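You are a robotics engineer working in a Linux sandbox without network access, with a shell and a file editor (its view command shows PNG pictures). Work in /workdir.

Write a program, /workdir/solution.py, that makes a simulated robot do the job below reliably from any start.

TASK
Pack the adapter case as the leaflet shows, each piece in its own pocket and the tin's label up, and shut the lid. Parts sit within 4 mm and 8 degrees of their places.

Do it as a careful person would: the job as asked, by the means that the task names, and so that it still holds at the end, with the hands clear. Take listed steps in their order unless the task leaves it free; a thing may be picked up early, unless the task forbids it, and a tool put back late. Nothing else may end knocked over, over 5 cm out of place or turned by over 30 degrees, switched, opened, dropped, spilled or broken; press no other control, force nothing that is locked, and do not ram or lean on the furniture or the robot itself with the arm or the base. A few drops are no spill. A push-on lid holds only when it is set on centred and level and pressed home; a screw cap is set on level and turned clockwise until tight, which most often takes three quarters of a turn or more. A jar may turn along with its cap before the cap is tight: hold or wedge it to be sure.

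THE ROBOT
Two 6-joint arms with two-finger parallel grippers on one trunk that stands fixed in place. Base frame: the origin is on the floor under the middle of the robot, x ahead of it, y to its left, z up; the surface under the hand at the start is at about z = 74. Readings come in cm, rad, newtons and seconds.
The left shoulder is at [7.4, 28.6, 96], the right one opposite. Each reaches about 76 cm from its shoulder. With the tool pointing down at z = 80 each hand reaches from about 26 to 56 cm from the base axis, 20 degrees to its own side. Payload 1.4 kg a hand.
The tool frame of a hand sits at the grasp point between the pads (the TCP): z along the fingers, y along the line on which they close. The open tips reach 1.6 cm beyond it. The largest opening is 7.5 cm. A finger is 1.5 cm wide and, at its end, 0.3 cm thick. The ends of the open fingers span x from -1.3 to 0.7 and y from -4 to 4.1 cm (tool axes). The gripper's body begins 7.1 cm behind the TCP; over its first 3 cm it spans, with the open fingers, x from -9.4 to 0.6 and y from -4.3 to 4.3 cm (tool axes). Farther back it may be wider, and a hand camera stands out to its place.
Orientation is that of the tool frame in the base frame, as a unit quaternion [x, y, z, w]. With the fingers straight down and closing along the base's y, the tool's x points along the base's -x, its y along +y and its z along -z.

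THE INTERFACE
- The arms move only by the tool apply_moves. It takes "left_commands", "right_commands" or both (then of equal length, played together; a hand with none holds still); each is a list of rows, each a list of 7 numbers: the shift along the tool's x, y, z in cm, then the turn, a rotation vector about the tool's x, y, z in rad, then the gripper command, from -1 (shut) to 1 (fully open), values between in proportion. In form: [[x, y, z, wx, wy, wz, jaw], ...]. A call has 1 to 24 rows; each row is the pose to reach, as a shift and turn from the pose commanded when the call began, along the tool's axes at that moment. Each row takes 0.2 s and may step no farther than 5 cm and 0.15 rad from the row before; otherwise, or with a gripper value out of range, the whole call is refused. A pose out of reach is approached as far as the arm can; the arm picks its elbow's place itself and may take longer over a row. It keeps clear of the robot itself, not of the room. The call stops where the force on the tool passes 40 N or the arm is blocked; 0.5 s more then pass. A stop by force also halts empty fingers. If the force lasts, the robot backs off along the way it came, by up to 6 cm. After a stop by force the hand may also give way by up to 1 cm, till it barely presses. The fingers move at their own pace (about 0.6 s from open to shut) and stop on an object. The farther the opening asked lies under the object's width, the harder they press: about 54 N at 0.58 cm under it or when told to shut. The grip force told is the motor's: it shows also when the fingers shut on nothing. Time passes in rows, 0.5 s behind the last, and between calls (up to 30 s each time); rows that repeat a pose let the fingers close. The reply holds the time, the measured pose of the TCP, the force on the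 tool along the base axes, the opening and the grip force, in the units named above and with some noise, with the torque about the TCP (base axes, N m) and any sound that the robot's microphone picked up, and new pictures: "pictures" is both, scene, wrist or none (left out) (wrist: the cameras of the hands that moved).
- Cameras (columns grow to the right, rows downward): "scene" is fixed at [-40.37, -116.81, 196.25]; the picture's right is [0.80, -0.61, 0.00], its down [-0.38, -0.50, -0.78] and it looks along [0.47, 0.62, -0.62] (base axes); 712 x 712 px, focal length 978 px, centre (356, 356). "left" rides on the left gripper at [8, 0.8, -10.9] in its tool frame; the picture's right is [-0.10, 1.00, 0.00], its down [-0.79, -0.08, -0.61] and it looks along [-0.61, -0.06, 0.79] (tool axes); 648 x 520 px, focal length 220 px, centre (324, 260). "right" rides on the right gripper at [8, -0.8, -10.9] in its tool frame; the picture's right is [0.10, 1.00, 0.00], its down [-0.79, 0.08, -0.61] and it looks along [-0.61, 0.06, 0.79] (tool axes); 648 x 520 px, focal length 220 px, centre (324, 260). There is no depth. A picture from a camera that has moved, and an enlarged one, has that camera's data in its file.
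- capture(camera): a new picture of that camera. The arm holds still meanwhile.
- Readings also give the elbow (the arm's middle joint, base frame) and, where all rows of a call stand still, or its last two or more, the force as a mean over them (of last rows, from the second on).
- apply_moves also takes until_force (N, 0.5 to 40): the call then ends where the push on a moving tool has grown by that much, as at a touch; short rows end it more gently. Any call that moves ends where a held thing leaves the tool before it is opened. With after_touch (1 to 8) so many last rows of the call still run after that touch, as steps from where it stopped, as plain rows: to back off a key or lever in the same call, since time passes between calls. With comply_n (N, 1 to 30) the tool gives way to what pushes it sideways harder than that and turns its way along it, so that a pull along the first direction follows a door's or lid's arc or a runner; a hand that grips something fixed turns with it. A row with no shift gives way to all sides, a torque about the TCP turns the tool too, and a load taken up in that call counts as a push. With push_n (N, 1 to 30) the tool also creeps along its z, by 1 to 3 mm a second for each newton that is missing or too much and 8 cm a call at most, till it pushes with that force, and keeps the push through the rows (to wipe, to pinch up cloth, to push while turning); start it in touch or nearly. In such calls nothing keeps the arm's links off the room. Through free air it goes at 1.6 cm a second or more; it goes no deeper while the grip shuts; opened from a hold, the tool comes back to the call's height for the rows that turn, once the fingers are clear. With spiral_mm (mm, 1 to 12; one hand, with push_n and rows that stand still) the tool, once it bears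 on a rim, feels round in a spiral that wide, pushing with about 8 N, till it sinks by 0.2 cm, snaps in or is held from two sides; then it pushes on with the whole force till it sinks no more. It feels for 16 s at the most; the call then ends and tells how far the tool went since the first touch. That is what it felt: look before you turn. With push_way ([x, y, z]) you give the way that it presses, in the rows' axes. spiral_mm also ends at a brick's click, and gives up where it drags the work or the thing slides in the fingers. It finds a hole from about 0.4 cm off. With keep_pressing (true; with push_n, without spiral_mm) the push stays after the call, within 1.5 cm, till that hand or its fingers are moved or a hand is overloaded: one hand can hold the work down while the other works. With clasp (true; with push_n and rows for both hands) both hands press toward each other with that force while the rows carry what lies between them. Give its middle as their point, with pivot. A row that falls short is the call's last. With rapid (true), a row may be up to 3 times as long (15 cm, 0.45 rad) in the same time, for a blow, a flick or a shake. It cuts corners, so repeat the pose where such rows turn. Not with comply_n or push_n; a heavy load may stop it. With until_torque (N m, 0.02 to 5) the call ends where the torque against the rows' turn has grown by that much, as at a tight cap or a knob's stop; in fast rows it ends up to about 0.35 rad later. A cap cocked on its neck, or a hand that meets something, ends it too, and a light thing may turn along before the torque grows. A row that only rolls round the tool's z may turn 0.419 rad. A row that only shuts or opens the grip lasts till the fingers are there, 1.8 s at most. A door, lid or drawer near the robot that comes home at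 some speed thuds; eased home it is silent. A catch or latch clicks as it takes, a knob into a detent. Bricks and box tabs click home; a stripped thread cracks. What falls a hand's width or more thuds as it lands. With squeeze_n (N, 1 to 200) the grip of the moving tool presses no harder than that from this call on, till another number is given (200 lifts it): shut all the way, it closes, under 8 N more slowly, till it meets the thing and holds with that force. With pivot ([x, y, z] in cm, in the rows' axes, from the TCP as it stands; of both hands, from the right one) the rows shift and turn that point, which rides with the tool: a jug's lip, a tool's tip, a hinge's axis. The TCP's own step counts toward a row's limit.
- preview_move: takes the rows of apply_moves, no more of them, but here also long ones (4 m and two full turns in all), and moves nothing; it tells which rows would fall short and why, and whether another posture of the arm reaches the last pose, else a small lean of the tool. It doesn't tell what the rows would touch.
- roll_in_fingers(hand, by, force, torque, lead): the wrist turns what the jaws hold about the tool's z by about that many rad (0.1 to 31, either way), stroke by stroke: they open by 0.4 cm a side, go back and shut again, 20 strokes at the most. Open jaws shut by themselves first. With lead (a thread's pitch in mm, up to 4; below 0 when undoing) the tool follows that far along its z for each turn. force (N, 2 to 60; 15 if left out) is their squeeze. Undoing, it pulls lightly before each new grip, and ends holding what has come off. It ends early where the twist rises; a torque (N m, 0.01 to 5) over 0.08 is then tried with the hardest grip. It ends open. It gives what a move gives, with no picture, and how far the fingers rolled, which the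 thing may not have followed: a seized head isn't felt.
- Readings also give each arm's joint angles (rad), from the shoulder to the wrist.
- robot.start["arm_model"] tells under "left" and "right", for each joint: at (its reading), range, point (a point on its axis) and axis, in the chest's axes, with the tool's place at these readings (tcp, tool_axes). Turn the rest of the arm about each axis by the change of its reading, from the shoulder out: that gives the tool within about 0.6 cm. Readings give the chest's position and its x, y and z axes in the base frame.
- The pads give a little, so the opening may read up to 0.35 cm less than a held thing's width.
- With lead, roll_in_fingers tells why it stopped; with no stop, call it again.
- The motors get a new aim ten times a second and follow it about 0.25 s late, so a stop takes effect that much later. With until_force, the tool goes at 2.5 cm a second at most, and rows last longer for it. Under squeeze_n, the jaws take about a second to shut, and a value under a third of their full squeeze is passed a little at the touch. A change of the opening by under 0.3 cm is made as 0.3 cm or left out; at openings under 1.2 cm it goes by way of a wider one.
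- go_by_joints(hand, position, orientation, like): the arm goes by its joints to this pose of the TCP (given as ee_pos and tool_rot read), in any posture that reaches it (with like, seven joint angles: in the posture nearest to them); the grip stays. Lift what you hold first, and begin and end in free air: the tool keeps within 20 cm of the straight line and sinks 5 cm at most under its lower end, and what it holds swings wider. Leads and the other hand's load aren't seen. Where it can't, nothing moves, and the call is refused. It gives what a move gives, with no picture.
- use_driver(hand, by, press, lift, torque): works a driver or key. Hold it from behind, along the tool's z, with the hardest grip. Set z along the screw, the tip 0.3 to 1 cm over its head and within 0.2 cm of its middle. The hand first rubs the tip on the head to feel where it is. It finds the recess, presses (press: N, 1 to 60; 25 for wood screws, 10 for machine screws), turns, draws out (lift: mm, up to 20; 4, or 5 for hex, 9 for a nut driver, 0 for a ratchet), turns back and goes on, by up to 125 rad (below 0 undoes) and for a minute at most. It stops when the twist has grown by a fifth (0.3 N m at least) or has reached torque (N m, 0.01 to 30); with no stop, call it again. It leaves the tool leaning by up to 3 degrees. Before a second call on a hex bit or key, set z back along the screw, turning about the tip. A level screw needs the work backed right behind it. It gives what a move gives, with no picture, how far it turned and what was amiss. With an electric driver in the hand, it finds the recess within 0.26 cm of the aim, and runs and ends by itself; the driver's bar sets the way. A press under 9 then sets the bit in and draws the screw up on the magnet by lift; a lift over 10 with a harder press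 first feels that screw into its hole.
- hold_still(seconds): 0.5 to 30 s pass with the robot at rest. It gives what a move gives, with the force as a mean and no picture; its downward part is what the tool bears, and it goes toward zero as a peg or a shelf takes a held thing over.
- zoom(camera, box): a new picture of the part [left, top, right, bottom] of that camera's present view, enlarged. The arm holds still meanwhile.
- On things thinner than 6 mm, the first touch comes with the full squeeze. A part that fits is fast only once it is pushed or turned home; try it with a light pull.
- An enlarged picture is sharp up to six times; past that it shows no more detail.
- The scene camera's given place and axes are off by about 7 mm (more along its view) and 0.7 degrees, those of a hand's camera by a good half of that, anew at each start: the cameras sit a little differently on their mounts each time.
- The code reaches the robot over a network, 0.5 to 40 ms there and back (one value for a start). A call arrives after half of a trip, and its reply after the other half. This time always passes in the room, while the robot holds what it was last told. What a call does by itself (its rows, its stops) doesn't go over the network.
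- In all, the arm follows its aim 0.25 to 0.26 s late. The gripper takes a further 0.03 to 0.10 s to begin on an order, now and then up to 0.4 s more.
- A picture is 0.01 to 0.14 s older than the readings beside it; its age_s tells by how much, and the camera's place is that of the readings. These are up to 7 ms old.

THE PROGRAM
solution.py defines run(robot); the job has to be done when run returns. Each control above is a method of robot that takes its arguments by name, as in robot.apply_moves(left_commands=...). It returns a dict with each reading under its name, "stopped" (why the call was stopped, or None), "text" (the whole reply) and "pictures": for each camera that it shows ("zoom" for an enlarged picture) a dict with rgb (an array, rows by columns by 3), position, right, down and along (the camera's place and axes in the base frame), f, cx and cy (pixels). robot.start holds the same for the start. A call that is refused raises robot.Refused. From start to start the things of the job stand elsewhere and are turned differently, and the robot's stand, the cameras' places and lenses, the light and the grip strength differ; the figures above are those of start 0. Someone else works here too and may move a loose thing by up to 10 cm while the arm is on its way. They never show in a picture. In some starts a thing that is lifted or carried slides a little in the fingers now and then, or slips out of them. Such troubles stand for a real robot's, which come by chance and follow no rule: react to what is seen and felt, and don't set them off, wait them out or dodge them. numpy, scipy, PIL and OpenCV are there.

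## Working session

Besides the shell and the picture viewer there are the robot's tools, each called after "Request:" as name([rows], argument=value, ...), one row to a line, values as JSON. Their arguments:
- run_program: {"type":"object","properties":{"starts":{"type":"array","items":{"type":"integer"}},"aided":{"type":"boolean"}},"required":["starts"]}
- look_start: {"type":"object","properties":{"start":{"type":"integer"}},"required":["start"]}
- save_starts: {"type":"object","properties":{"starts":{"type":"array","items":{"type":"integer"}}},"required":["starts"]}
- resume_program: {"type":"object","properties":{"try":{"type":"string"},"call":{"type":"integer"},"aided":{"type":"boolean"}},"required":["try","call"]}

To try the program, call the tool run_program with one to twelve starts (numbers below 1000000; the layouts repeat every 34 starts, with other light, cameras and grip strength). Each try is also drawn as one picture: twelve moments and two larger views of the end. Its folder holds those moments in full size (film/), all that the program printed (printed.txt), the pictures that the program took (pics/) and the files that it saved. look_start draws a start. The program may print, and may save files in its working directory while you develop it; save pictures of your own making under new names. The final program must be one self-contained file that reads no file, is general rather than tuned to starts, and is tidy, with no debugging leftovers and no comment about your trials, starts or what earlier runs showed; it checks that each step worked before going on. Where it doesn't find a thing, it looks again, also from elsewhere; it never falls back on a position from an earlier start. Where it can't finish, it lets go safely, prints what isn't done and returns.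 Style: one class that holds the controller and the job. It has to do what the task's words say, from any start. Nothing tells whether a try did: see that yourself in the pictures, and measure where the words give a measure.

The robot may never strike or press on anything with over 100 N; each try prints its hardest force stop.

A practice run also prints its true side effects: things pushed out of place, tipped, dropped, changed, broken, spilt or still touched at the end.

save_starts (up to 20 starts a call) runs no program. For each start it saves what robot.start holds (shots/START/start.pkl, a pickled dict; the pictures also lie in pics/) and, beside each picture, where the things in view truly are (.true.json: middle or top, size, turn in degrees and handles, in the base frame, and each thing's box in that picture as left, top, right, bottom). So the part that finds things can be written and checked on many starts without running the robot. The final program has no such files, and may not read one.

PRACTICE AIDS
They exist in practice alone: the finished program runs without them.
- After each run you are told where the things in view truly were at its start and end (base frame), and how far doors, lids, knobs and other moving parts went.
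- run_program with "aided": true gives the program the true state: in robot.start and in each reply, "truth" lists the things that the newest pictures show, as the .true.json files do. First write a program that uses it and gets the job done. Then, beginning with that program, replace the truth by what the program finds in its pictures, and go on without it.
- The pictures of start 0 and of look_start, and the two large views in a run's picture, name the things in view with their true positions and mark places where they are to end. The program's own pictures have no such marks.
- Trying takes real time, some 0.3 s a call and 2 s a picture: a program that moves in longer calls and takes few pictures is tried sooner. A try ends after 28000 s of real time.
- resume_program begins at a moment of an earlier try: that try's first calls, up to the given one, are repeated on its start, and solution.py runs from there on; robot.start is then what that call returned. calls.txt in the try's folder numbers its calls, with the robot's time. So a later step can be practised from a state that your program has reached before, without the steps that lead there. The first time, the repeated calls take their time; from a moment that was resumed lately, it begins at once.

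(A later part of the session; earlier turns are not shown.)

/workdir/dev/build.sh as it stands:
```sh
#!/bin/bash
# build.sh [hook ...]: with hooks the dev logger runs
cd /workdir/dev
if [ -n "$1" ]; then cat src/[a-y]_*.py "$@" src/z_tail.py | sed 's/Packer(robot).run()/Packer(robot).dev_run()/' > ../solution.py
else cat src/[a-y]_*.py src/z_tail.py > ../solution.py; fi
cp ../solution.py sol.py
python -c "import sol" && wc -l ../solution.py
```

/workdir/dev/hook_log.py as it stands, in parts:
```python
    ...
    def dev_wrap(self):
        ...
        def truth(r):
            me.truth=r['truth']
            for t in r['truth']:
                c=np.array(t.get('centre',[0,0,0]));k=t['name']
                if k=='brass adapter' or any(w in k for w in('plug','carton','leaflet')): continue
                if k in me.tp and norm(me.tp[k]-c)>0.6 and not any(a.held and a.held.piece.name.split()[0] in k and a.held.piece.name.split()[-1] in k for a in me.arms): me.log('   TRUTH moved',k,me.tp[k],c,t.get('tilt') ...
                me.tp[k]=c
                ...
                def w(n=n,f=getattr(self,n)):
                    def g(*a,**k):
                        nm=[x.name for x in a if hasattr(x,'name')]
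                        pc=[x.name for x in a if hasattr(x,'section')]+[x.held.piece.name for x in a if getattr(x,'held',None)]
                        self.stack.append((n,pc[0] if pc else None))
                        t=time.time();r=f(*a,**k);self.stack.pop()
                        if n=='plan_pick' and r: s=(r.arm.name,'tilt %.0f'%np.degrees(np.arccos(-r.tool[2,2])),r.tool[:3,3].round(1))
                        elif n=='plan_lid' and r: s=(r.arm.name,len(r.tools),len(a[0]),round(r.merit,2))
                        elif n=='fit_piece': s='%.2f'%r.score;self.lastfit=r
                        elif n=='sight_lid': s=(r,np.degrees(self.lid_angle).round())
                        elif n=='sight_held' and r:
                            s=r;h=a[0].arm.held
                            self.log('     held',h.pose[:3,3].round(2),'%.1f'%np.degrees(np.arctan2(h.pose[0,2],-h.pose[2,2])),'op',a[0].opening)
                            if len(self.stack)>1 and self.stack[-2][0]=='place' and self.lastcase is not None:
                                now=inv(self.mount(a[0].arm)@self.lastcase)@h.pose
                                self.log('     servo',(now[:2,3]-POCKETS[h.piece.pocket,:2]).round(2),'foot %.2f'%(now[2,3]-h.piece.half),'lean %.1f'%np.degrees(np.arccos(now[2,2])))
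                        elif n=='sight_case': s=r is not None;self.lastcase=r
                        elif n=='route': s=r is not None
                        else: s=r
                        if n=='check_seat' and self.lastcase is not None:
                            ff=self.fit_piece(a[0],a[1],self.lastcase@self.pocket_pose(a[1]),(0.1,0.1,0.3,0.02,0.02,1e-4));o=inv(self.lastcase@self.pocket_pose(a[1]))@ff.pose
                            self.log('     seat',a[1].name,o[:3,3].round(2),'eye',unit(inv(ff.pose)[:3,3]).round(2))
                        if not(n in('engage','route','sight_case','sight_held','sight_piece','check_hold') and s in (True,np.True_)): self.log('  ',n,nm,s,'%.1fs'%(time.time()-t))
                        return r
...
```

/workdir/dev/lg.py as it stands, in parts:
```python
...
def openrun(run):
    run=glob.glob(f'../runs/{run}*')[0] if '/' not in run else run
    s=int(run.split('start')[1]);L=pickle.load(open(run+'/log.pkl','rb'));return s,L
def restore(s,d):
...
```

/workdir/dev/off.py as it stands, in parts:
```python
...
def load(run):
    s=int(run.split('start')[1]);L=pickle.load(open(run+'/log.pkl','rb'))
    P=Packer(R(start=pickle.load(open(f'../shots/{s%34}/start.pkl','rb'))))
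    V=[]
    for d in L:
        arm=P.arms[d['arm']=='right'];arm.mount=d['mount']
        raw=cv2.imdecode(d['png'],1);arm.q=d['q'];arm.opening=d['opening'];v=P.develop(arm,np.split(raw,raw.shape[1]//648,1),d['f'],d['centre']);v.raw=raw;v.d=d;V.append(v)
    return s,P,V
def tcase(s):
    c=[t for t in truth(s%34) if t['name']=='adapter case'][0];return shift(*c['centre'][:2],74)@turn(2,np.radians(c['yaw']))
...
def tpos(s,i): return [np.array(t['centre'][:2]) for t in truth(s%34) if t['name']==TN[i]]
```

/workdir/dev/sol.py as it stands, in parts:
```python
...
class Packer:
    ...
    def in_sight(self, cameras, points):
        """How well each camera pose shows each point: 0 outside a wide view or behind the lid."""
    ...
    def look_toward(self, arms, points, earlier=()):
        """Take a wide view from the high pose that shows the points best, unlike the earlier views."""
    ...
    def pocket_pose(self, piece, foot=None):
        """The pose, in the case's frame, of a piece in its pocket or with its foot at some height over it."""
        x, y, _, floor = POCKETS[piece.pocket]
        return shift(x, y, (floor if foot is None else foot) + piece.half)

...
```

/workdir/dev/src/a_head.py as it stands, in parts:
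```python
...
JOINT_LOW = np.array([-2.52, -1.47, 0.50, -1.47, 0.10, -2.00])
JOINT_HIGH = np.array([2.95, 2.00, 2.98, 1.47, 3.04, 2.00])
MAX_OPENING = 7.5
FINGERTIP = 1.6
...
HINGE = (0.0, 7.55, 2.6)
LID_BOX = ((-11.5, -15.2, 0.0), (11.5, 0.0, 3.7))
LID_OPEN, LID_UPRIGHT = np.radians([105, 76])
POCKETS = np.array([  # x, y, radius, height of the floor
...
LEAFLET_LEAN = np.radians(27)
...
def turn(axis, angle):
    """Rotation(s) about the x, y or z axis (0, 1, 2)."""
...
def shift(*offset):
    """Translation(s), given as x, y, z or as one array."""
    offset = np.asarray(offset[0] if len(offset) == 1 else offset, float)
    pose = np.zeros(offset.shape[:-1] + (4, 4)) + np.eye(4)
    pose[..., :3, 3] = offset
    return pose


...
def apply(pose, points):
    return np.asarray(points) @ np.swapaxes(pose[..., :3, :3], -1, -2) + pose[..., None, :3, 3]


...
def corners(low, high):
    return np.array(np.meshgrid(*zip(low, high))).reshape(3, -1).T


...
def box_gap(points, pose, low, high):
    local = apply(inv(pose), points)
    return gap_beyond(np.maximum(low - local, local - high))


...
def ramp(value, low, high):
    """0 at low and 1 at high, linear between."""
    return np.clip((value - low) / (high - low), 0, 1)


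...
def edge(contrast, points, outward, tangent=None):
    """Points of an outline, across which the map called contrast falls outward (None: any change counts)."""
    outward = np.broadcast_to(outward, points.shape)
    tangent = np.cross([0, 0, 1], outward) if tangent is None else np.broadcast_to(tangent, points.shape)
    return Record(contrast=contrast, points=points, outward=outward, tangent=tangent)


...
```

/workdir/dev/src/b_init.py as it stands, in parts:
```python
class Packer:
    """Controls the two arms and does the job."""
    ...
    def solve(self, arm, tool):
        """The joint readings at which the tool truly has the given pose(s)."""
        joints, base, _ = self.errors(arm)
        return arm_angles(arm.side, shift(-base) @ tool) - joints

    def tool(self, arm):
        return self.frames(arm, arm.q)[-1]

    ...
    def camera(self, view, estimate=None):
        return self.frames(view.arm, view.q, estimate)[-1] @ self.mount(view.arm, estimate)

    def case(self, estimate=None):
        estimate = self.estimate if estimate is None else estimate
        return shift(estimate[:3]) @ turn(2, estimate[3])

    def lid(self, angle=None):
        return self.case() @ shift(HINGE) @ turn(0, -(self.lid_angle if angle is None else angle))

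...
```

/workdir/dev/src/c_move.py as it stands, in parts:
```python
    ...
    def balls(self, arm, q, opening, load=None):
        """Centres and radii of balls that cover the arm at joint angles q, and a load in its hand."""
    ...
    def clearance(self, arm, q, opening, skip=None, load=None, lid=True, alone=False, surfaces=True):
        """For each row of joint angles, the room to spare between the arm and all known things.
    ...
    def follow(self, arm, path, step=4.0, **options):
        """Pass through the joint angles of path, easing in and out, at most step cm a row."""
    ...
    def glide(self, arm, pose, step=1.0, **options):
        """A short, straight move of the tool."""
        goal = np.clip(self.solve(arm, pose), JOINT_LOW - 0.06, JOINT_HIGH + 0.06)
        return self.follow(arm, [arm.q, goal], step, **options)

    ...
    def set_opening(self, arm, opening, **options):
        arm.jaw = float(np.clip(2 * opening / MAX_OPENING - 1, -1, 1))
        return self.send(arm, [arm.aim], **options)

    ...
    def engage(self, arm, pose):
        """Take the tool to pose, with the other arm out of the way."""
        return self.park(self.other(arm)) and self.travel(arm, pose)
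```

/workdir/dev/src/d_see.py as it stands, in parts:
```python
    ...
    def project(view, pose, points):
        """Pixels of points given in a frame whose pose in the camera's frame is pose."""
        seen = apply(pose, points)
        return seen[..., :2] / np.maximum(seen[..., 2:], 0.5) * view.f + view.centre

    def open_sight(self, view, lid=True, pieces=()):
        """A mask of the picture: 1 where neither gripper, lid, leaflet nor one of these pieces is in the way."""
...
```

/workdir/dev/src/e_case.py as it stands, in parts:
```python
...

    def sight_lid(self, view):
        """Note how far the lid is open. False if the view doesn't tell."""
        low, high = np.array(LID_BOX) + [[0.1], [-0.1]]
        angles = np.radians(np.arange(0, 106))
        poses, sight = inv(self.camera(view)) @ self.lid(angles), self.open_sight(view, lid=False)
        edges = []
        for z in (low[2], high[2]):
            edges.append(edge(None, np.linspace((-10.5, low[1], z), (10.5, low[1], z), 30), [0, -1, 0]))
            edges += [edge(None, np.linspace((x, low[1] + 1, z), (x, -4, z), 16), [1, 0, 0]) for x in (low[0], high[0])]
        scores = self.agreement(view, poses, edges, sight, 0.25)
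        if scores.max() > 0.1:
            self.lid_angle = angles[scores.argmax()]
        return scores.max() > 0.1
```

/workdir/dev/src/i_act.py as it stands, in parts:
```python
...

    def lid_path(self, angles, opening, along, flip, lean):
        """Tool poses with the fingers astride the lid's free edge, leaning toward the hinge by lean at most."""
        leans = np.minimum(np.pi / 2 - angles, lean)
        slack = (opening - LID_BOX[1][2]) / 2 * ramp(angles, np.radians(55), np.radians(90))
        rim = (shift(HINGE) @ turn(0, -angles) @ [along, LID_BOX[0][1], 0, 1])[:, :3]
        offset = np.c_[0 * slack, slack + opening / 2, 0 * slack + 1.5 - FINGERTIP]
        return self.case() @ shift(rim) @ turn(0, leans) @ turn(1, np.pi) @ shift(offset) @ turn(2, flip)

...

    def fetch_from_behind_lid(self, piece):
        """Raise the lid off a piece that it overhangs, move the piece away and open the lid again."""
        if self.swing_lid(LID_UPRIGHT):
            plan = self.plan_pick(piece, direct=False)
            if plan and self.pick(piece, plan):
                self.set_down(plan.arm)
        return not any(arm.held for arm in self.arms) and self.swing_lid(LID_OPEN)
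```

```bash
cd /workdir/dev; python - <<'E'
p='src/i_act.py';s=open(p).read()
a=s.index("    def lid_path");b=s.index("    def fetch_from")
s=s[:a]+'''    def lid_path(self, angles, along, leans, tilt, flip):
        """Tool poses that lead the lid through these angles, with the open fingers astride its free edge.

        The tool leans toward the hinge as the lid does, within the bounds leans, and sideways by tilt.
        It begins with the edge midway between the fingers and ends with the finger that bears it in touch.
        """
        length, thickness = -LID_BOX[0][1], LID_BOX[1][2]
        lean = np.clip(np.pi / 2 - angles, *leans)
        askew = lean + angles - np.pi / 2
        pushing = 0 < angles[-1] < angles[0]
        slack = (MAX_OPENING - thickness * np.cos(askew)) * (0.5 + (pushing - 0.5) * ramp(abs(angles - angles[0]), 0, 0.4))
        depth = 1.5 + thickness * np.sin(askew).clip(0)
        rim = (shift(HINGE) @ turn(0, -angles) @ [along, -length, 0, 1])[:, :3]
        return (self.case() @ shift(rim) @ turn(0, lean) @ turn(1, np.pi) @ shift(np.c_[0 * slack, MAX_OPENING / 2 - slack, depth])
                @ turn(1, tilt) @ turn(2, flip) @ shift(0, 0, -FINGERTIP))

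    def plan_lid(self, angles):
        """The hold on the lid's edge that can follow it farthest through these angles."""
        bounds = [np.radians([low, high]) for low in (-15, 5, 20) for high in (-15, -5, 5, 20, 35, 50) if low <= high]
        best = Record(merit=0, tools=[])
        for arm, along, leans, tilt, flip in product(self.arms, (-9.3, -3.9, 3.9, 9.3), bounds, (0, -0.4, 0.4, -0.7, 0.7), (0, np.pi)):
            tools = self.lid_path(angles, along, leans, tilt, flip)
            q = self.solve(arm, tools @ shift(np.outer([0, -4], [0, 0, 1]))[:, None])
            spare = np.minimum(q - JOINT_LOW, JOINT_HIGH - q).min((0, 2))
            count = np.argmin(np.r_[spare > 0, False])
            bonus = 5 * spare[:count].min(initial=0.3) - 0.05 * abs(along) - abs(tilt) - leans[0]
            if count and count + bonus > best.merit:
                points, radii = self.balls(arm, q[0, :count], MAX_OPENING)
                ok = (box_gap(points, self.lid(angles[:count]), *LID_BOX) - radii).min(-1) > -0.3
                ok &= self.clearance(arm, q[0, :count], MAX_OPENING, lid=False, alone=True) > 0
                count = np.argmin(np.r_[ok, False])
                if count and count + bonus > best.merit:
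                    best = Record(arm=arm, tools=tools[:count], merit=count + bonus)
        return best

    def swing_lid(self, goal):
        """Guide the lid toward an angle. Shutting, it rests on one finger, which is drawn out at the end."""
        angles = np.linspace(self.lid_angle, goal, int(abs(goal - self.lid_angle) / 0.06) + 2)
        plan = self.plan_lid(angles)
        if len(plan.tools) < (len(angles) if goal else np.sum(angles > np.radians(50))):
            return False
        arm = plan.arm
        self.set_opening(arm, MAX_OPENING)
        if not (self.engage(arm, plan.tools[0] @ shift(0, 0, -4)) and self.glide(arm, plan.tools[0])):
            return False
        done = self.follow(arm, [arm.q, *self.solve(arm, plan.tools)], 1.2)
        self.glide(arm, self.tool(arm) @ shift(0, 0, -4), 0.4)
        self.lid_angle = goal
        view = self.look_toward([arm], apply(self.lid(), corners(*LID_BOX)))
        if view:
            self.sight_lid(view)
        return done and abs(self.lid_angle - goal) < np.radians(8)

'''+s[b:]
open(p,'w').write(s)
p='src/e_case.py';s=open(p).read()
a=s.index("    def sight_lid")
s=s[:a]+'''    def sight_lid(self, view):
        """Note the lid's angle: the one at which it covers the most blue and the least of mat and foam."""
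        weights = (view.maps['blue'] - view.maps['green'] - 0.5 * view.maps['dark']) * self.open_sight(view, lid=False)
        angles, scores = np.radians(np.arange(106)), []
        for pixels in self.project(view, inv(self.camera(view)) @ self.lid(angles), corners(*LID_BOX)):
            covered = cv2.fillConvexPoly(np.zeros(view.shape, np.uint8), cv2.convexHull(pixels.astype(np.int32)), 1)
            scores.append(weights[covered > 0].sum())
        self.lid_angle = angles[np.argmax(scores)]
'''
open(p,'w').write(s)
E
sed -i "s/elif n=='plan_lid' and r: s=(r.arm.name,/elif n=='plan_lid' and len(r.tools): s=(r.arm.name,/" hook_log.py
./build.sh hook_log.py; cat > q2.py <<'E'
from lg import *
for run in ('013_start2','013_start13','014_start18'):
  s,L=openrun(run);last=L[-1];o=[]
  for i,d in enumerate(L):
    if d['tag']=='wide':
        d=dict(d,est=last['est'],known=True);P,v,p=restore(s,d);P.lid_angle=0;ok=P.sight_lid(v)
        o.append((int(np.degrees(P.lid_angle).round()),float(P.in_sight(P.camera(v),apply(P.lid(LID_OPEN),corners(*LID_BOX)*1.2)).mean().round(2))))
  print(s,o)
E
python q2.py; cat > q3.py <<'E'
from off import *
import sys
def world(s):
    P=Packer(R(start=pickle.load(open(f'../shots/{s}/start.pkl','rb'))));c=tcase(s);P.estimate[:4]=*c[:3,3],np.arctan2(c[1,0],c[0,0]);P.case_known=True
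    for i,p in enumerate(P.pieces):
        t=tpos(s,i);k=int(i==9)
        if len(t)>k: p.pose=shift(*t[k],74+p.half)
    lf=[t for t in truth(s) if t['name']=='leaflet']
    if lf: P.leaflet=shift(*lf[0]['centre'][:2],74)@turn(2,np.radians(lf[0]['yaw']))@shift(0,-6.7,0)@turn(0,-LEAFLET_LEAN)
    return P
if __name__=='__main__':
  for s in range(34):
    P=world(s);o=[];t=time.time()
    for a0,goal in((LID_OPEN,LID_UPRIGHT),(LID_UPRIGHT,LID_OPEN),(LID_OPEN,0)):
        if goal==0:
            for p in P.pieces: p.pose,p.seat=None,P.pocket_pose(p)
        P.lid_angle=a0;an=np.linspace(a0,goal,int(abs(goal-a0)/0.06)+2);pl=P.plan_lid(an)
        o.append((pl.arm.name[0],int(np.degrees(an[len(pl.tools)-1]).round())) if len(pl.tools) else None)
    print(s,P.estimate[:2],int(np.degrees(P.estimate[3])),o,'%.1fs'%(time.time()-t))
E
python q3.py
```

```text
1412 ../solution.py
2 [(105, 0.05), (103, 0.08), (99, 0.11), (104, 0.21), (105, 0.14), (105, 0.09), (105, 0.25), (104, 0.11), (104, 0.12)]
13 [(39, 0.0), (105, 0.07), (105, 0.1), (103, 0.46), (105, 0.14), (105, 0.08), (105, 0.0), (104, 0.47), (102, 0.0), (103, 0.0)]
18 [(104, 0.09), (103, 0.24), (102, 0.25), (104, 0.09), (46, 0.0), (104, 0.19), (105, 0.23), (53, 0.0)]
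0 [37. -2.] 142 [('l', 76), ('r', 105), ('l', 7)] 1.3s
1 [48.5  2. ] -98 [('r', 76), ('r', 95), ('r', 7)] 0.9s
2 [34.   3.5] -175 [('l', 76), ('r', 105), ('l', 7)] 1.3s
3 [38.9 10.5] -101 [('l', 76), ('r', 102), ('r', 7)] 1.4s
4 [45.6  6.1] -88 [('l', 76), ('l', 95), ('l', 7)] 1.0s
5 [47.9 -4.5] -117 [('r', 76), ('r', 102), ('r', 7)] 0.9s
6 [58.5  6.5] -81 [None, ('l', 86), None] 0.8s
7 [52.4 -5.5] 72 [('r', 76), ('r', 105), ('r', 20)] 1.0s
8 [46.5 15.8] -93 [('l', 76), ('l', 89), ('l', 88)] 1.0s
9 [47.7  5. ] 2 [('l', 76), ('l', 105), ('l', 7)] 0.9s
10 [39.2  7.2] 105 [('l', 76), ('l', 105), ('l', 7)] 1.1s
11 [27.1 -8.6] -89 [('r', 76), ('l', 105), ('l', 24)] 1.2s
12 [50.2  4.4] 92 [('l', 76), ('l', 105), ('l', 34)] 1.0s
13 [42.6  6.2] -178 [('r', 76), ('r', 105), ('l', 7)] 1.1s
14 [ 49.4 -13.8] 43 [('r', 76), ('r', 105), ('r', 7)] 1.0s
15 [35.7  7.6] -49 [('l', 76), ('l', 105), ('l', 7)] 1.0s
16 [49.1  8.3] -168 [('r', 76), ('r', 105), ('l', 7)] 1.0s
17 [36.   3.8] 125 [('l', 76), ('r', 105), ('l', 7)] 1.3s
18 [39.1  4.5] -80 [('l', 76), ('l', 105), ('l', 7)] 1.1s
19 [34.9 -2.5] 72 [('r', 76), ('l', 105), ('r', 7)] 1.2s
20 [53.  18.6] 167 [('l', 76), ('l', 105), ('l', 7)] 0.9s
21 [48.9 13.1] 161 [('l', 76), ('l', 105), ('l', 7)] 1.0s
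22 [48.5  4.1] -104 [('r', 76), ('r', 95), ('r', 7)] 0.8s
23 [38.5  4.7] -12 [('l', 76), ('l', 105), ('l', 7)] 1.1s
24 [61.4 19.7] 155 [('l', 76), ('l', 105), ('l', 7)] 0.9s
25 [51.7  1.4] -93 [None, ('r', 89), None] 0.8s
26 [ 50.5 -12.1] 13 [('r', 76), ('l', 105), ('r', 7)] 1.0s
27 [48.4 -4. ] -82 [('l', 76), ('l', 95), ('l', 7)] 0.8s
28 [51.9 -8.4] 151 [('r', 76), ('r', 105), ('l', 7)] 1.0s
29 [50.  -0.4] 97 [('l', 76), ('r', 105), ('l', 34)] 1.0s
30 [45.1 13.9] -71 [('l', 76), ('l', 102), ('l', 7)] 1.0s
31 [37.6  2.6] -85 [('l', 76), ('l', 105), ('l', 7)] 1.2s
32 [48.   9.5] -179 [('l', 76), ('r', 105), ('l', 7)] 1.0s
33 [39.5 -3.4] -173 [('r', 76), ('r', 105), ('r', 7)] 1.1s
```

```bash
cd /workdir/dev; python - <<'E'
p='src/i_act.py';s=open(p).read()
s=s.replace("for low in (-15, 5, 20) for high in (-15, -5, 5, 20, 35, 50) if low <= high]","for low in (-15, 5, 20, 35, 45) for high in (-15, -5, 5, 20, 35, 50) if low <= high]")
s=s.replace('''                ok = (box_gap(points, self.lid(angles[:count]), *LID_BOX) - radii).min(-1) > -0.3
''','''                lids = self.lid(angles[:count])
                ok = (np.maximum(box_gap(points, lids, *LID_BOX), -box_gap(points, lids, *LID_HOLLOW)) - radii).min(-1) > -0.3
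''')
open(p,'w').write(s)
p='src/a_head.py';s=open(p).read()
s=s.replace("LID_OPEN, LID","LID_HOLLOW = ((-10.6, -14.8, -9.0), (10.6, -0.6, 2.5))\nLID_OPEN, LID")
open(p,'w').write(s)
E
./build.sh hook_log.py; python q3.py | grep -v "76), ('.', 105), ('.', 7)"
```

```text
1414 ../solution.py
6 [58.5  6.5] -81 [('l', 76), ('l', 95), ('l', 7)] 1.0s
7 [52.4 -5.5] 72 [('r', 76), ('r', 105), ('r', 20)] 1.1s
11 [27.1 -8.6] -89 [('r', 76), ('r', 105), ('l', 24)] 1.6s
12 [50.2  4.4] 92 [('l', 76), ('l', 105), ('l', 34)] 1.2s
25 [51.7  1.4] -93 [('l', 76), ('l', 99), ('l', 7)] 1.2s
29 [50.  -0.4] 97 [('l', 76), ('r', 105), ('l', 34)] 1.1s
```

```bash
cd /workdir/dev; python - <<'E'
p='src/i_act.py';s=open(p).read()
s=s.replace("if len(plan.tools) < (len(angles) if goal else np.sum(angles > np.radians(50))):","if len(plan.tools) < np.sum(abs(angles - goal) > np.radians(11 if goal else 50)):")
s=s.replace("abs(self.lid_angle - goal) < np.radians(8)","abs(self.lid_angle - goal) < np.radians(14)")
open(p,'w').write(s)
E
./build.sh hook_log.py
```

```text
1414 ../solution.py
```

Request:
run_program(starts=[2,13], aided=true)

```text
start 2: the program ran to its end; ended at 565 s after 723 calls; force stops 0; side effects: none; picture: runs/016_start2/film.png
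truly, at the start (base frame, cm): adapter case middle [34.0, 3.5, 75.3], turned -175.0 degrees; large pilot ring middle [46.0, 19.4, 75.1], turned 94.0 degrees; large drive hub middle [31.6, 35.9, 76.1], turned -14.0 degrees; small pilot ring middle [56.3, 6.9, 75.1], turned -45.0 degrees; small drive hub middle [27.0, 21.0, 75.9], turned -81.0 degrees; red injector sleeve middle [30.3, -26.5, 75.6], turned -51.0 degrees; yellow injector sleeve middle [57.9, -8.1, 75.6], turned 111.0 degrees; purple injector sleeve middle [51.5, -27.9, 75.6], turned 68.0 degrees; blue injector sleeve middle [32.9, -34.2, 75.6], turned -81.0 degrees; brass adapter middle [43.7, -24.3, 76.1], turned 174.0 degrees; brass adapter middle [40.6, -18.1, 76.1], turned -128.0 degrees; seal tin middle [37.8, 17.3, 75.3], turned -105.0 degrees; blue square plug middle [29.0, 62.3, 74.8], turned 180.0 degrees; yellow square plug middle [24.0, 62.3, 74.8], turned 180.0 degrees; red square plug middle [34.0, 62.3, 74.8], turned 180.0 degrees; green square plug middle [39.0, 62.3, 74.8], turned 180.0 degrees
truly, at the end (base frame, cm): adapter case middle [34.0, 3.6, 75.3], turned -175.0 degrees; large pilot ring middle [41.1, 1.2, 76.1], turned 145.0 degrees; large drive hub middle [41.0, 1.2, 77.1], turned -31.0 degrees; small pilot ring middle [40.5, 7.9, 76.1], turned -63.0 degrees; small drive hub middle [40.5, 8.0, 76.9], turned -90.0 degrees; red injector sleeve middle [31.0, 17.7, 75.6], turned -32.0 degrees; yellow injector sleeve middle [57.9, -8.1, 75.6], turned 111.0 degrees; purple injector sleeve middle [51.5, -27.9, 75.6], turned 68.0 degrees; blue injector sleeve middle [32.9, -34.2, 75.6], turned -81.0 degrees; brass adapter middle [43.7, -24.3, 76.1], turned 174.0 degrees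; brass adapter middle [40.6, -18.1, 76.1], turned -128.0 degrees; seal tin middle [37.8, 17.3, 75.3], turned -105.0 degrees; adapter case lid middle [35.2, -8.6, 83.3], turned to 105.0 degrees (shut 0.0, open 105.0); yellow square plug middle [24.0, 62.3, 74.8], turned 180.0 degrees; blue square plug middle [29.0, 62.3, 74.8], turned 180.0 degrees; red square plug middle [34.0, 62.3, 74.8], turned 180.0 degrees
truly, parts that move: adapter case lid turns from 0 (shut) to 105 (open) degrees: 105 at the start, 105 to 105 on the way, 105 at the end; brown mailer left inner wall turns from 90 (shut) to 0 (open) degrees: -0 at the start, -0 to -0 on the way, -0 at the end
Traceback (most recent call last):
  File "solution.py", line 1408, in dev_run
    try: self.run()
         ~~~~~~~~^^
  File "solution.py", line 1334, in run
    if self.survey() and all(self.pack(piece) for piece in self.pieces):
                         ~~~^^^^^^^^^^^^^^^^^^^^^^^^^^^^^^^^^^^^^^^^^^^
  File "solution.py", line 1334, in <genexpr>
    if self.survey() and all(self.pack(piece) for piece in self.pieces):
                             ~~~~~~~~~^^^^^^^
  File "solution.py", line 1320, in pack
    if not self.place(holder) and holder.held:
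           ~~~~~~~~~~^^^^^^^^
  File "solution.py", line 1384, in g
    t=time.time();r=f(*a,**k);self.stack.pop()
                    ~^^^^^^^^
  File "solution.py", line 1183, in place
    return self.set_down(arm)
           ~~~~~~~~~~~~~^^^^^
  File "solution.py", line 1384, in g
    t=time.time();r=f(*a,**k);self.stack.pop()
                    ~^^^^^^^^
  File "solution.py", line 1244, in set_down
    return self.rise(arm)
           ~~~~~~~~~^^^^^
  File "solution.py", line 495, in rise
    return self.glide(arm, shift(0, 0, height) @ self.tool(arm))
           ~~~~~~~~~~^^^^^^^^^^^^^^^^^^^^^^^^^^^^^^^^^^^^^^^^^^^
  File "solution.py", line 483, in glide
    return self.follow(arm, [arm.q, goal], step, **options)
           ~~~~~~~~~~~^^^^^^^^^^^^^^^^^^^^^^^^^^^^^^^^^^^^^
  File "solution.py", line 476, in follow
    if not self.send(arm, arm_frames(arm.side, rows)[-1], **options):
           ~~~~~~~~~^^^^^^^^^^^^^^^^^^^^^^^^^^^^^^^^^^^^^^^^^^^^^^^^
  File "solution.py", line 450, in send
    reply = self.robot.apply_moves(**{arm.name + '_commands': rows}, **options)
  File "solution.py", line 1358, in call
    r=getattr(rb,n)(**k)
Refused: row 1 steps farther than a row can; nothing moved

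start 13: the program ran to its end; ended at 685 s after 843 calls; force stops 0; side effects: none; picture: runs/016_start13/film.png
truly, at the start (base frame, cm): adapter case middle [42.6, 6.2, 75.3], turned -178.0 degrees; large pilot ring middle [47.6, 38.7, 75.1], turned 83.0 degrees; large drive hub middle [39.3, 35.2, 76.1], turned -115.0 degrees; small pilot ring middle [26.3, 24.4, 75.1], turned 111.0 degrees; small drive hub middle [59.1, 26.1, 75.9], turned -62.0 degrees; red injector sleeve middle [37.2, 21.6, 75.6], turned -52.0 degrees; yellow injector sleeve middle [43.5, -13.2, 75.6], turned -110.0 degrees; purple injector sleeve middle [54.4, -20.5, 75.6], turned 48.0 degrees; blue injector sleeve middle [23.9, -6.8, 75.6], turned 162.0 degrees; brass adapter middle [31.7, -28.7, 76.1], turned 170.0 degrees; brass adapter middle [42.4, -25.3, 76.1], turned 96.0 degrees; seal tin middle [27.6, 35.0, 75.3], turned 71.0 degrees; adapter case lid middle [43.0, -6.0, 83.3], turned to 105.0 degrees (shut 0.0, open 105.0)
truly, at the end (base frame, cm): adapter case middle [42.6, 6.2, 75.3], turned -178.0 degrees; large pilot ring middle [49.4, 3.4, 76.1], turned -13.0 degrees; large drive hub middle [49.4, 3.4, 77.1], turned -136.0 degrees; small pilot ring middle [49.2, 10.2, 76.1], turned -138.0 degrees; small drive hub middle [49.2, 10.3, 76.9], turned -82.0 degrees; red injector sleeve middle [43.9, 2.7, 76.4], turned -29.0 degrees; yellow injector sleeve middle [40.8, 2.6, 76.4], turned -93.0 degrees; purple injector sleeve middle [54.4, -20.5, 75.6], turned 48.0 degrees; blue injector sleeve middle [23.9, -6.8, 75.6], turned 162.0 degrees; brass adapter middle [31.7, -28.7, 76.1], turned 170.0 degrees; brass adapter middle [42.4, -25.3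, 76.1], turned 96.0 degrees; seal tin middle [27.6, 35.0, 75.3], turned 71.0 degrees; adapter case lid middle [43.0, -6.0, 83.3], turned to 105.0 degrees (shut 0.0, open 105.0); leaflet middle [73.0, -19.0, 87.3], turned -81.0 degrees; yellow square plug middle [24.0, 72.3, 74.8], turned 180.0 degrees; blue square plug middle [29.0, 72.3, 74.8], turned 180.0 degrees
truly, parts that move: adapter case lid turns from 0 (shut) to 105 (open) degrees: 105 at the start, 105 to 105 on the way, 105 at the end; brown mailer left inner wall turns from 90 (shut) to 0 (open) degrees: -0 at the start, -0 to -0 on the way, -0 at the end; brown mailer left wall top turns from 90 (shut) to 0 (open) degrees: -0 at the start, -0 to -0 on the way, -0 at the end
['purple sleeve', 'blue sleeve', 'first adapter', 'second adapter', 'tin']
```

```bash
cd /workdir/dev; grep -v "fit_piece\|  view" ../runs/016_start13/trace.txt | cut -c1-130 | sed 's/np.float64//g' | awk 'NR<=135'
```

```text
   sight_case [] False 0.2s
   sight_case [] False 0.2s
   sight_case [] False 0.2s
   survey [] True 95.1s
   plan_pick ['large ring'] ('left', 'tilt 29', array([47. , 38.6, 76.4])) 0.1s
     held [ 0.37 -0.01  1.28] -29.2 op 5.92
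   grasp ['left', 'large ring'] True 7.7s
   pick ['large ring'] True 28.4s
     held [ 0.38 -0.01  1.26] -29.2 op 5.92
     servo [-0.26 -0.22] foot 5.36 lean 0.5
     held [ 0.39 -0.01  1.26] -29.2 op 5.92
     servo [0.07 0.08] foot 2.44 lean 0.2
     held [ 0.39 -0.01  1.25] -29.2 op 5.92
     servo [0.08 0.14] foot 2.56 lean 0.2
     held [ 0.39 -0.01  1.25] -29.2 op 5.92
     servo [0.08 0.04] foot 2.48 lean 0.3
     held [ 0.39 -0.01  1.25] -29.2 op 5.92
     servo [0.04 0.08] foot 2.48 lean 0.1
     held [ 0.39 -0.01  1.25] -29.1 op 5.92
     servo [-0.07  0.14] foot 2.75 lean 0.1
     held [ 0.39 -0.01  1.25] -29.2 op 5.92
     servo [-0.03  0.05] foot 2.51 lean 0.2
     held [ 0.39 -0.01  1.25] -29.1 op 5.92
     servo [-0.19  0.15] foot 2.23 lean 0.5
     held [ 0.39 -0.01  1.25] -29.1 op 5.92
     servo [0.07 0.06] foot 2.68 lean 0.2
     held [ 0.39 -0.01  1.25] -29.2 op 5.92
     servo [0.09 0.17] foot 2.44 lean 0.4
     held [ 0.39 -0.01  1.26] -29.2 op 5.92
     servo [0.06 0.23] foot 2.55 lean 0.1
     held [ 0.39 -0.01  1.26] -29.2 op 5.92
     servo [0.05 0.23] foot 2.40 lean 0.1
   place ['left'] False 114.2s
   find_case_again ['left'] True 7.1s
     held [ 0.39 -0.01  1.25] -29.2 op 5.92
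     servo [-0.13 -0.13] foot 5.63 lean 0.8
     held [ 0.4  -0.01  1.25] -29.2 op 5.92
     servo [0.1  0.04] foot 2.19 lean 0.5
     held [ 0.39 -0.01  1.25] -29.2 op 5.92
     servo [0.07 0.15] foot 2.45 lean 0.1
     held [ 0.39 -0.01  1.25] -29.1 op 5.92
     servo [0.02 0.16] foot 2.62 lean 0.1
     held [ 0.4  -0.01  1.24] -29.2 op 5.92
     servo [0.14 0.09] foot 2.17 lean 0.3
     held [ 0.39 -0.01  1.26] -29.2 op 5.92
     servo [0.12 0.13] foot 2.42 lean 0.2
     held [ 0.39 -0.01  1.25] -29.2 op 5.92
     servo [-0.02  0.07] foot 2.39 lean 0.3
     held [ 0.39 -0.01  1.25] -29.2 op 5.92
     servo [-0.04  0.15] foot 2.23 lean 0.5
     held [ 0.39 -0.01  1.25] -29.1 op 5.92
     servo [0.08 0.16] foot 2.54 lean 0.4
     held [ 0.39 -0.01  1.25] -29.2 op 5.92
     servo [ 0.05 -0.03] foot 2.47 lean 0.3
     held [ 0.39 -0.01  1.25] -29.2 op 5.92
     servo [-0.17  0.11] foot 2.18 lean 0.4
     held [ 0.39 -0.01  1.25] -29.1 op 5.92
     servo [-0.12  0.15] foot 2.71 lean 0.1
   place ['left'] False 113.7s
   find_case_again ['left'] True 4.5s
     held [ 0.4  -0.01  1.25] -29.1 op 5.92
     servo [-0.18 -0.12] foot 5.76 lean 0.8
     held [ 0.39 -0.01  1.25] -29.1 op 5.92
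     servo [-0.04  0.12] foot 2.44 lean 0.2
     held [ 0.39 -0.01  1.25] -29.1 op 5.92
     servo [0.08 0.14] foot 2.57 lean 0.1
     held [ 0.39 -0.01  1.25] -29.1 op 5.92
     servo [0.02 0.12] foot 2.45 lean 0.2
     held [ 0.4  -0.01  1.25] -29.1 op 5.92
     servo [0.07 0.12] foot 2.53 lean 0.2
     held [ 0.4  -0.01  1.24] -29.1 op 5.92
     servo [0.1  0.09] foot 2.17 lean 0.2
     held [ 0.39 -0.01  1.25] -29.1 op 5.92
     servo [0.04 0.11] foot 2.46 lean 0.1
     held [ 0.4  -0.01  1.25] -29.1 op 5.92
     servo [0.03 0.11] foot 2.46 lean 0.1
     held [ 0.4  -0.01  1.24] -29.1 op 5.92
     servo [0.08 0.05] foot 2.32 lean 0.2
     held [ 0.39 -0.01  1.25] -29.1 op 5.92
     servo [0.07 0.12] foot 2.56 lean 0.1
     held [ 0.4  -0.01  1.25] -29.1 op 5.92
     servo [0.16 0.06] foot 2.38 lean 0.2
     held [ 0.39 -0.01  1.25] -29.1 op 5.92
     servo [-0.02  0.13] foot 2.61 lean 0.2
   place ['left'] False 98.9s
   find_case_again ['left'] True 4.6s
     held [ 0.4  -0.01  1.25] -29.1 op 5.92
     servo [-0.06 -0.1 ] foot 5.48 lean 0.8
     held [ 0.4  -0.01  1.25] -29.1 op 5.92
     servo [0.06 0.14] foot 2.48 lean 0.2
     held [ 0.4  -0.01  1.25] -29.1 op 5.92
     servo [0.08 0.1 ] foot 2.43 lean 0.2
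     held [ 0.39 -0.01  1.25] -29.1 op 5.92
     servo [0.01 0.11] foot 2.51 lean 0.1
     held [ 0.39 -0.01  1.25] -29.1 op 5.92
     servo [0.04 0.1 ] foot 2.47 lean 0.0
     held [ 0.39 -0.01  1.25] -29.1 op 5.92
     servo [0.04 0.1 ] foot 2.47 lean 0.0
     held [ 0.39 -0.01  1.25] -29.1 op 5.92
     servo [-0.04  0.16] foot 2.74 lean 0.1
     held [ 0.39 -0.01  1.25] -29.1 op 5.92
     servo [0.05 0.09] foot 2.39 lean 0.1
     held [ 0.39 -0.01  1.25] -29.1 op 5.92
     servo [0.02 0.13] foot 2.38 lean 0.4
     held [ 0.4  -0.01  1.25] -29.1 op 5.92
     servo [ 0.   -0.09] foot 2.45 lean 0.3
     held [ 0.39 -0.01  1.25] -29.1 op 5.92
     servo [0.05 0.05] foot 2.51 lean 0.0
     held [ 0.39 -0.01  1.26] -29.0 op 5.92
     servo [-0.2  0.2] foot 2.52 lean 0.7
   place ['left'] False 98.4s
   find_case_again ['left'] True 7.2s
     held [ 0.39 -0.01  1.25] -29.0 op 5.92
     servo [-0.07 -0.19] foot 5.46 lean 0.5
     held [ 0.4  -0.01  1.25] -29.1 op 5.92
     servo [0.12 0.07] foot 2.42 lean 0.5
     held [ 0.4  -0.01  1.25] -29.1 op 5.92
     servo [0.07 0.14] foot 2.38 lean 0.1
     held [ 0.39 -0.01  1.25] -29.0 op 5.92
     servo [0.05 0.21] foot 2.72 lean 0.4
     held [ 0.4  -0.01  1.25] -29.1 op 5.92
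     servo [0.07 0.1 ] foot 2.27 lean 0.0
     held [ 0.4  -0.01  1.25] -29.1 op 5.92
     servo [0.07 0.06] foot 2.36 lean 0.1
     held [ 0.39 -0.01  1.25] -29.1 op 5.92
     servo [0.04 0.13] foot 2.55 lean 0.1
     held [ 0.4  -0.01  1.25] -29.0 op 5.92
     servo [0.03 0.07] foot 2.50 lean 0.1
     held [ 0.4  -0.01  1.25] -29.1 op 5.92
     servo [-0.08  0.13] foot 2.18 lean 0.3
     held [ 0.4  -0.01  1.25] -29.0 op 5.92
     servo [0.05 0.07] foot 2.34 lean 0.2
     held [ 0.39 -0.01  1.25] -29.0 op 5.92
     servo [0.13 0.23] foot 2.64 lean 0.1
     held [ 0.4  -0.01  1.25] -29.0 op 5.92
```

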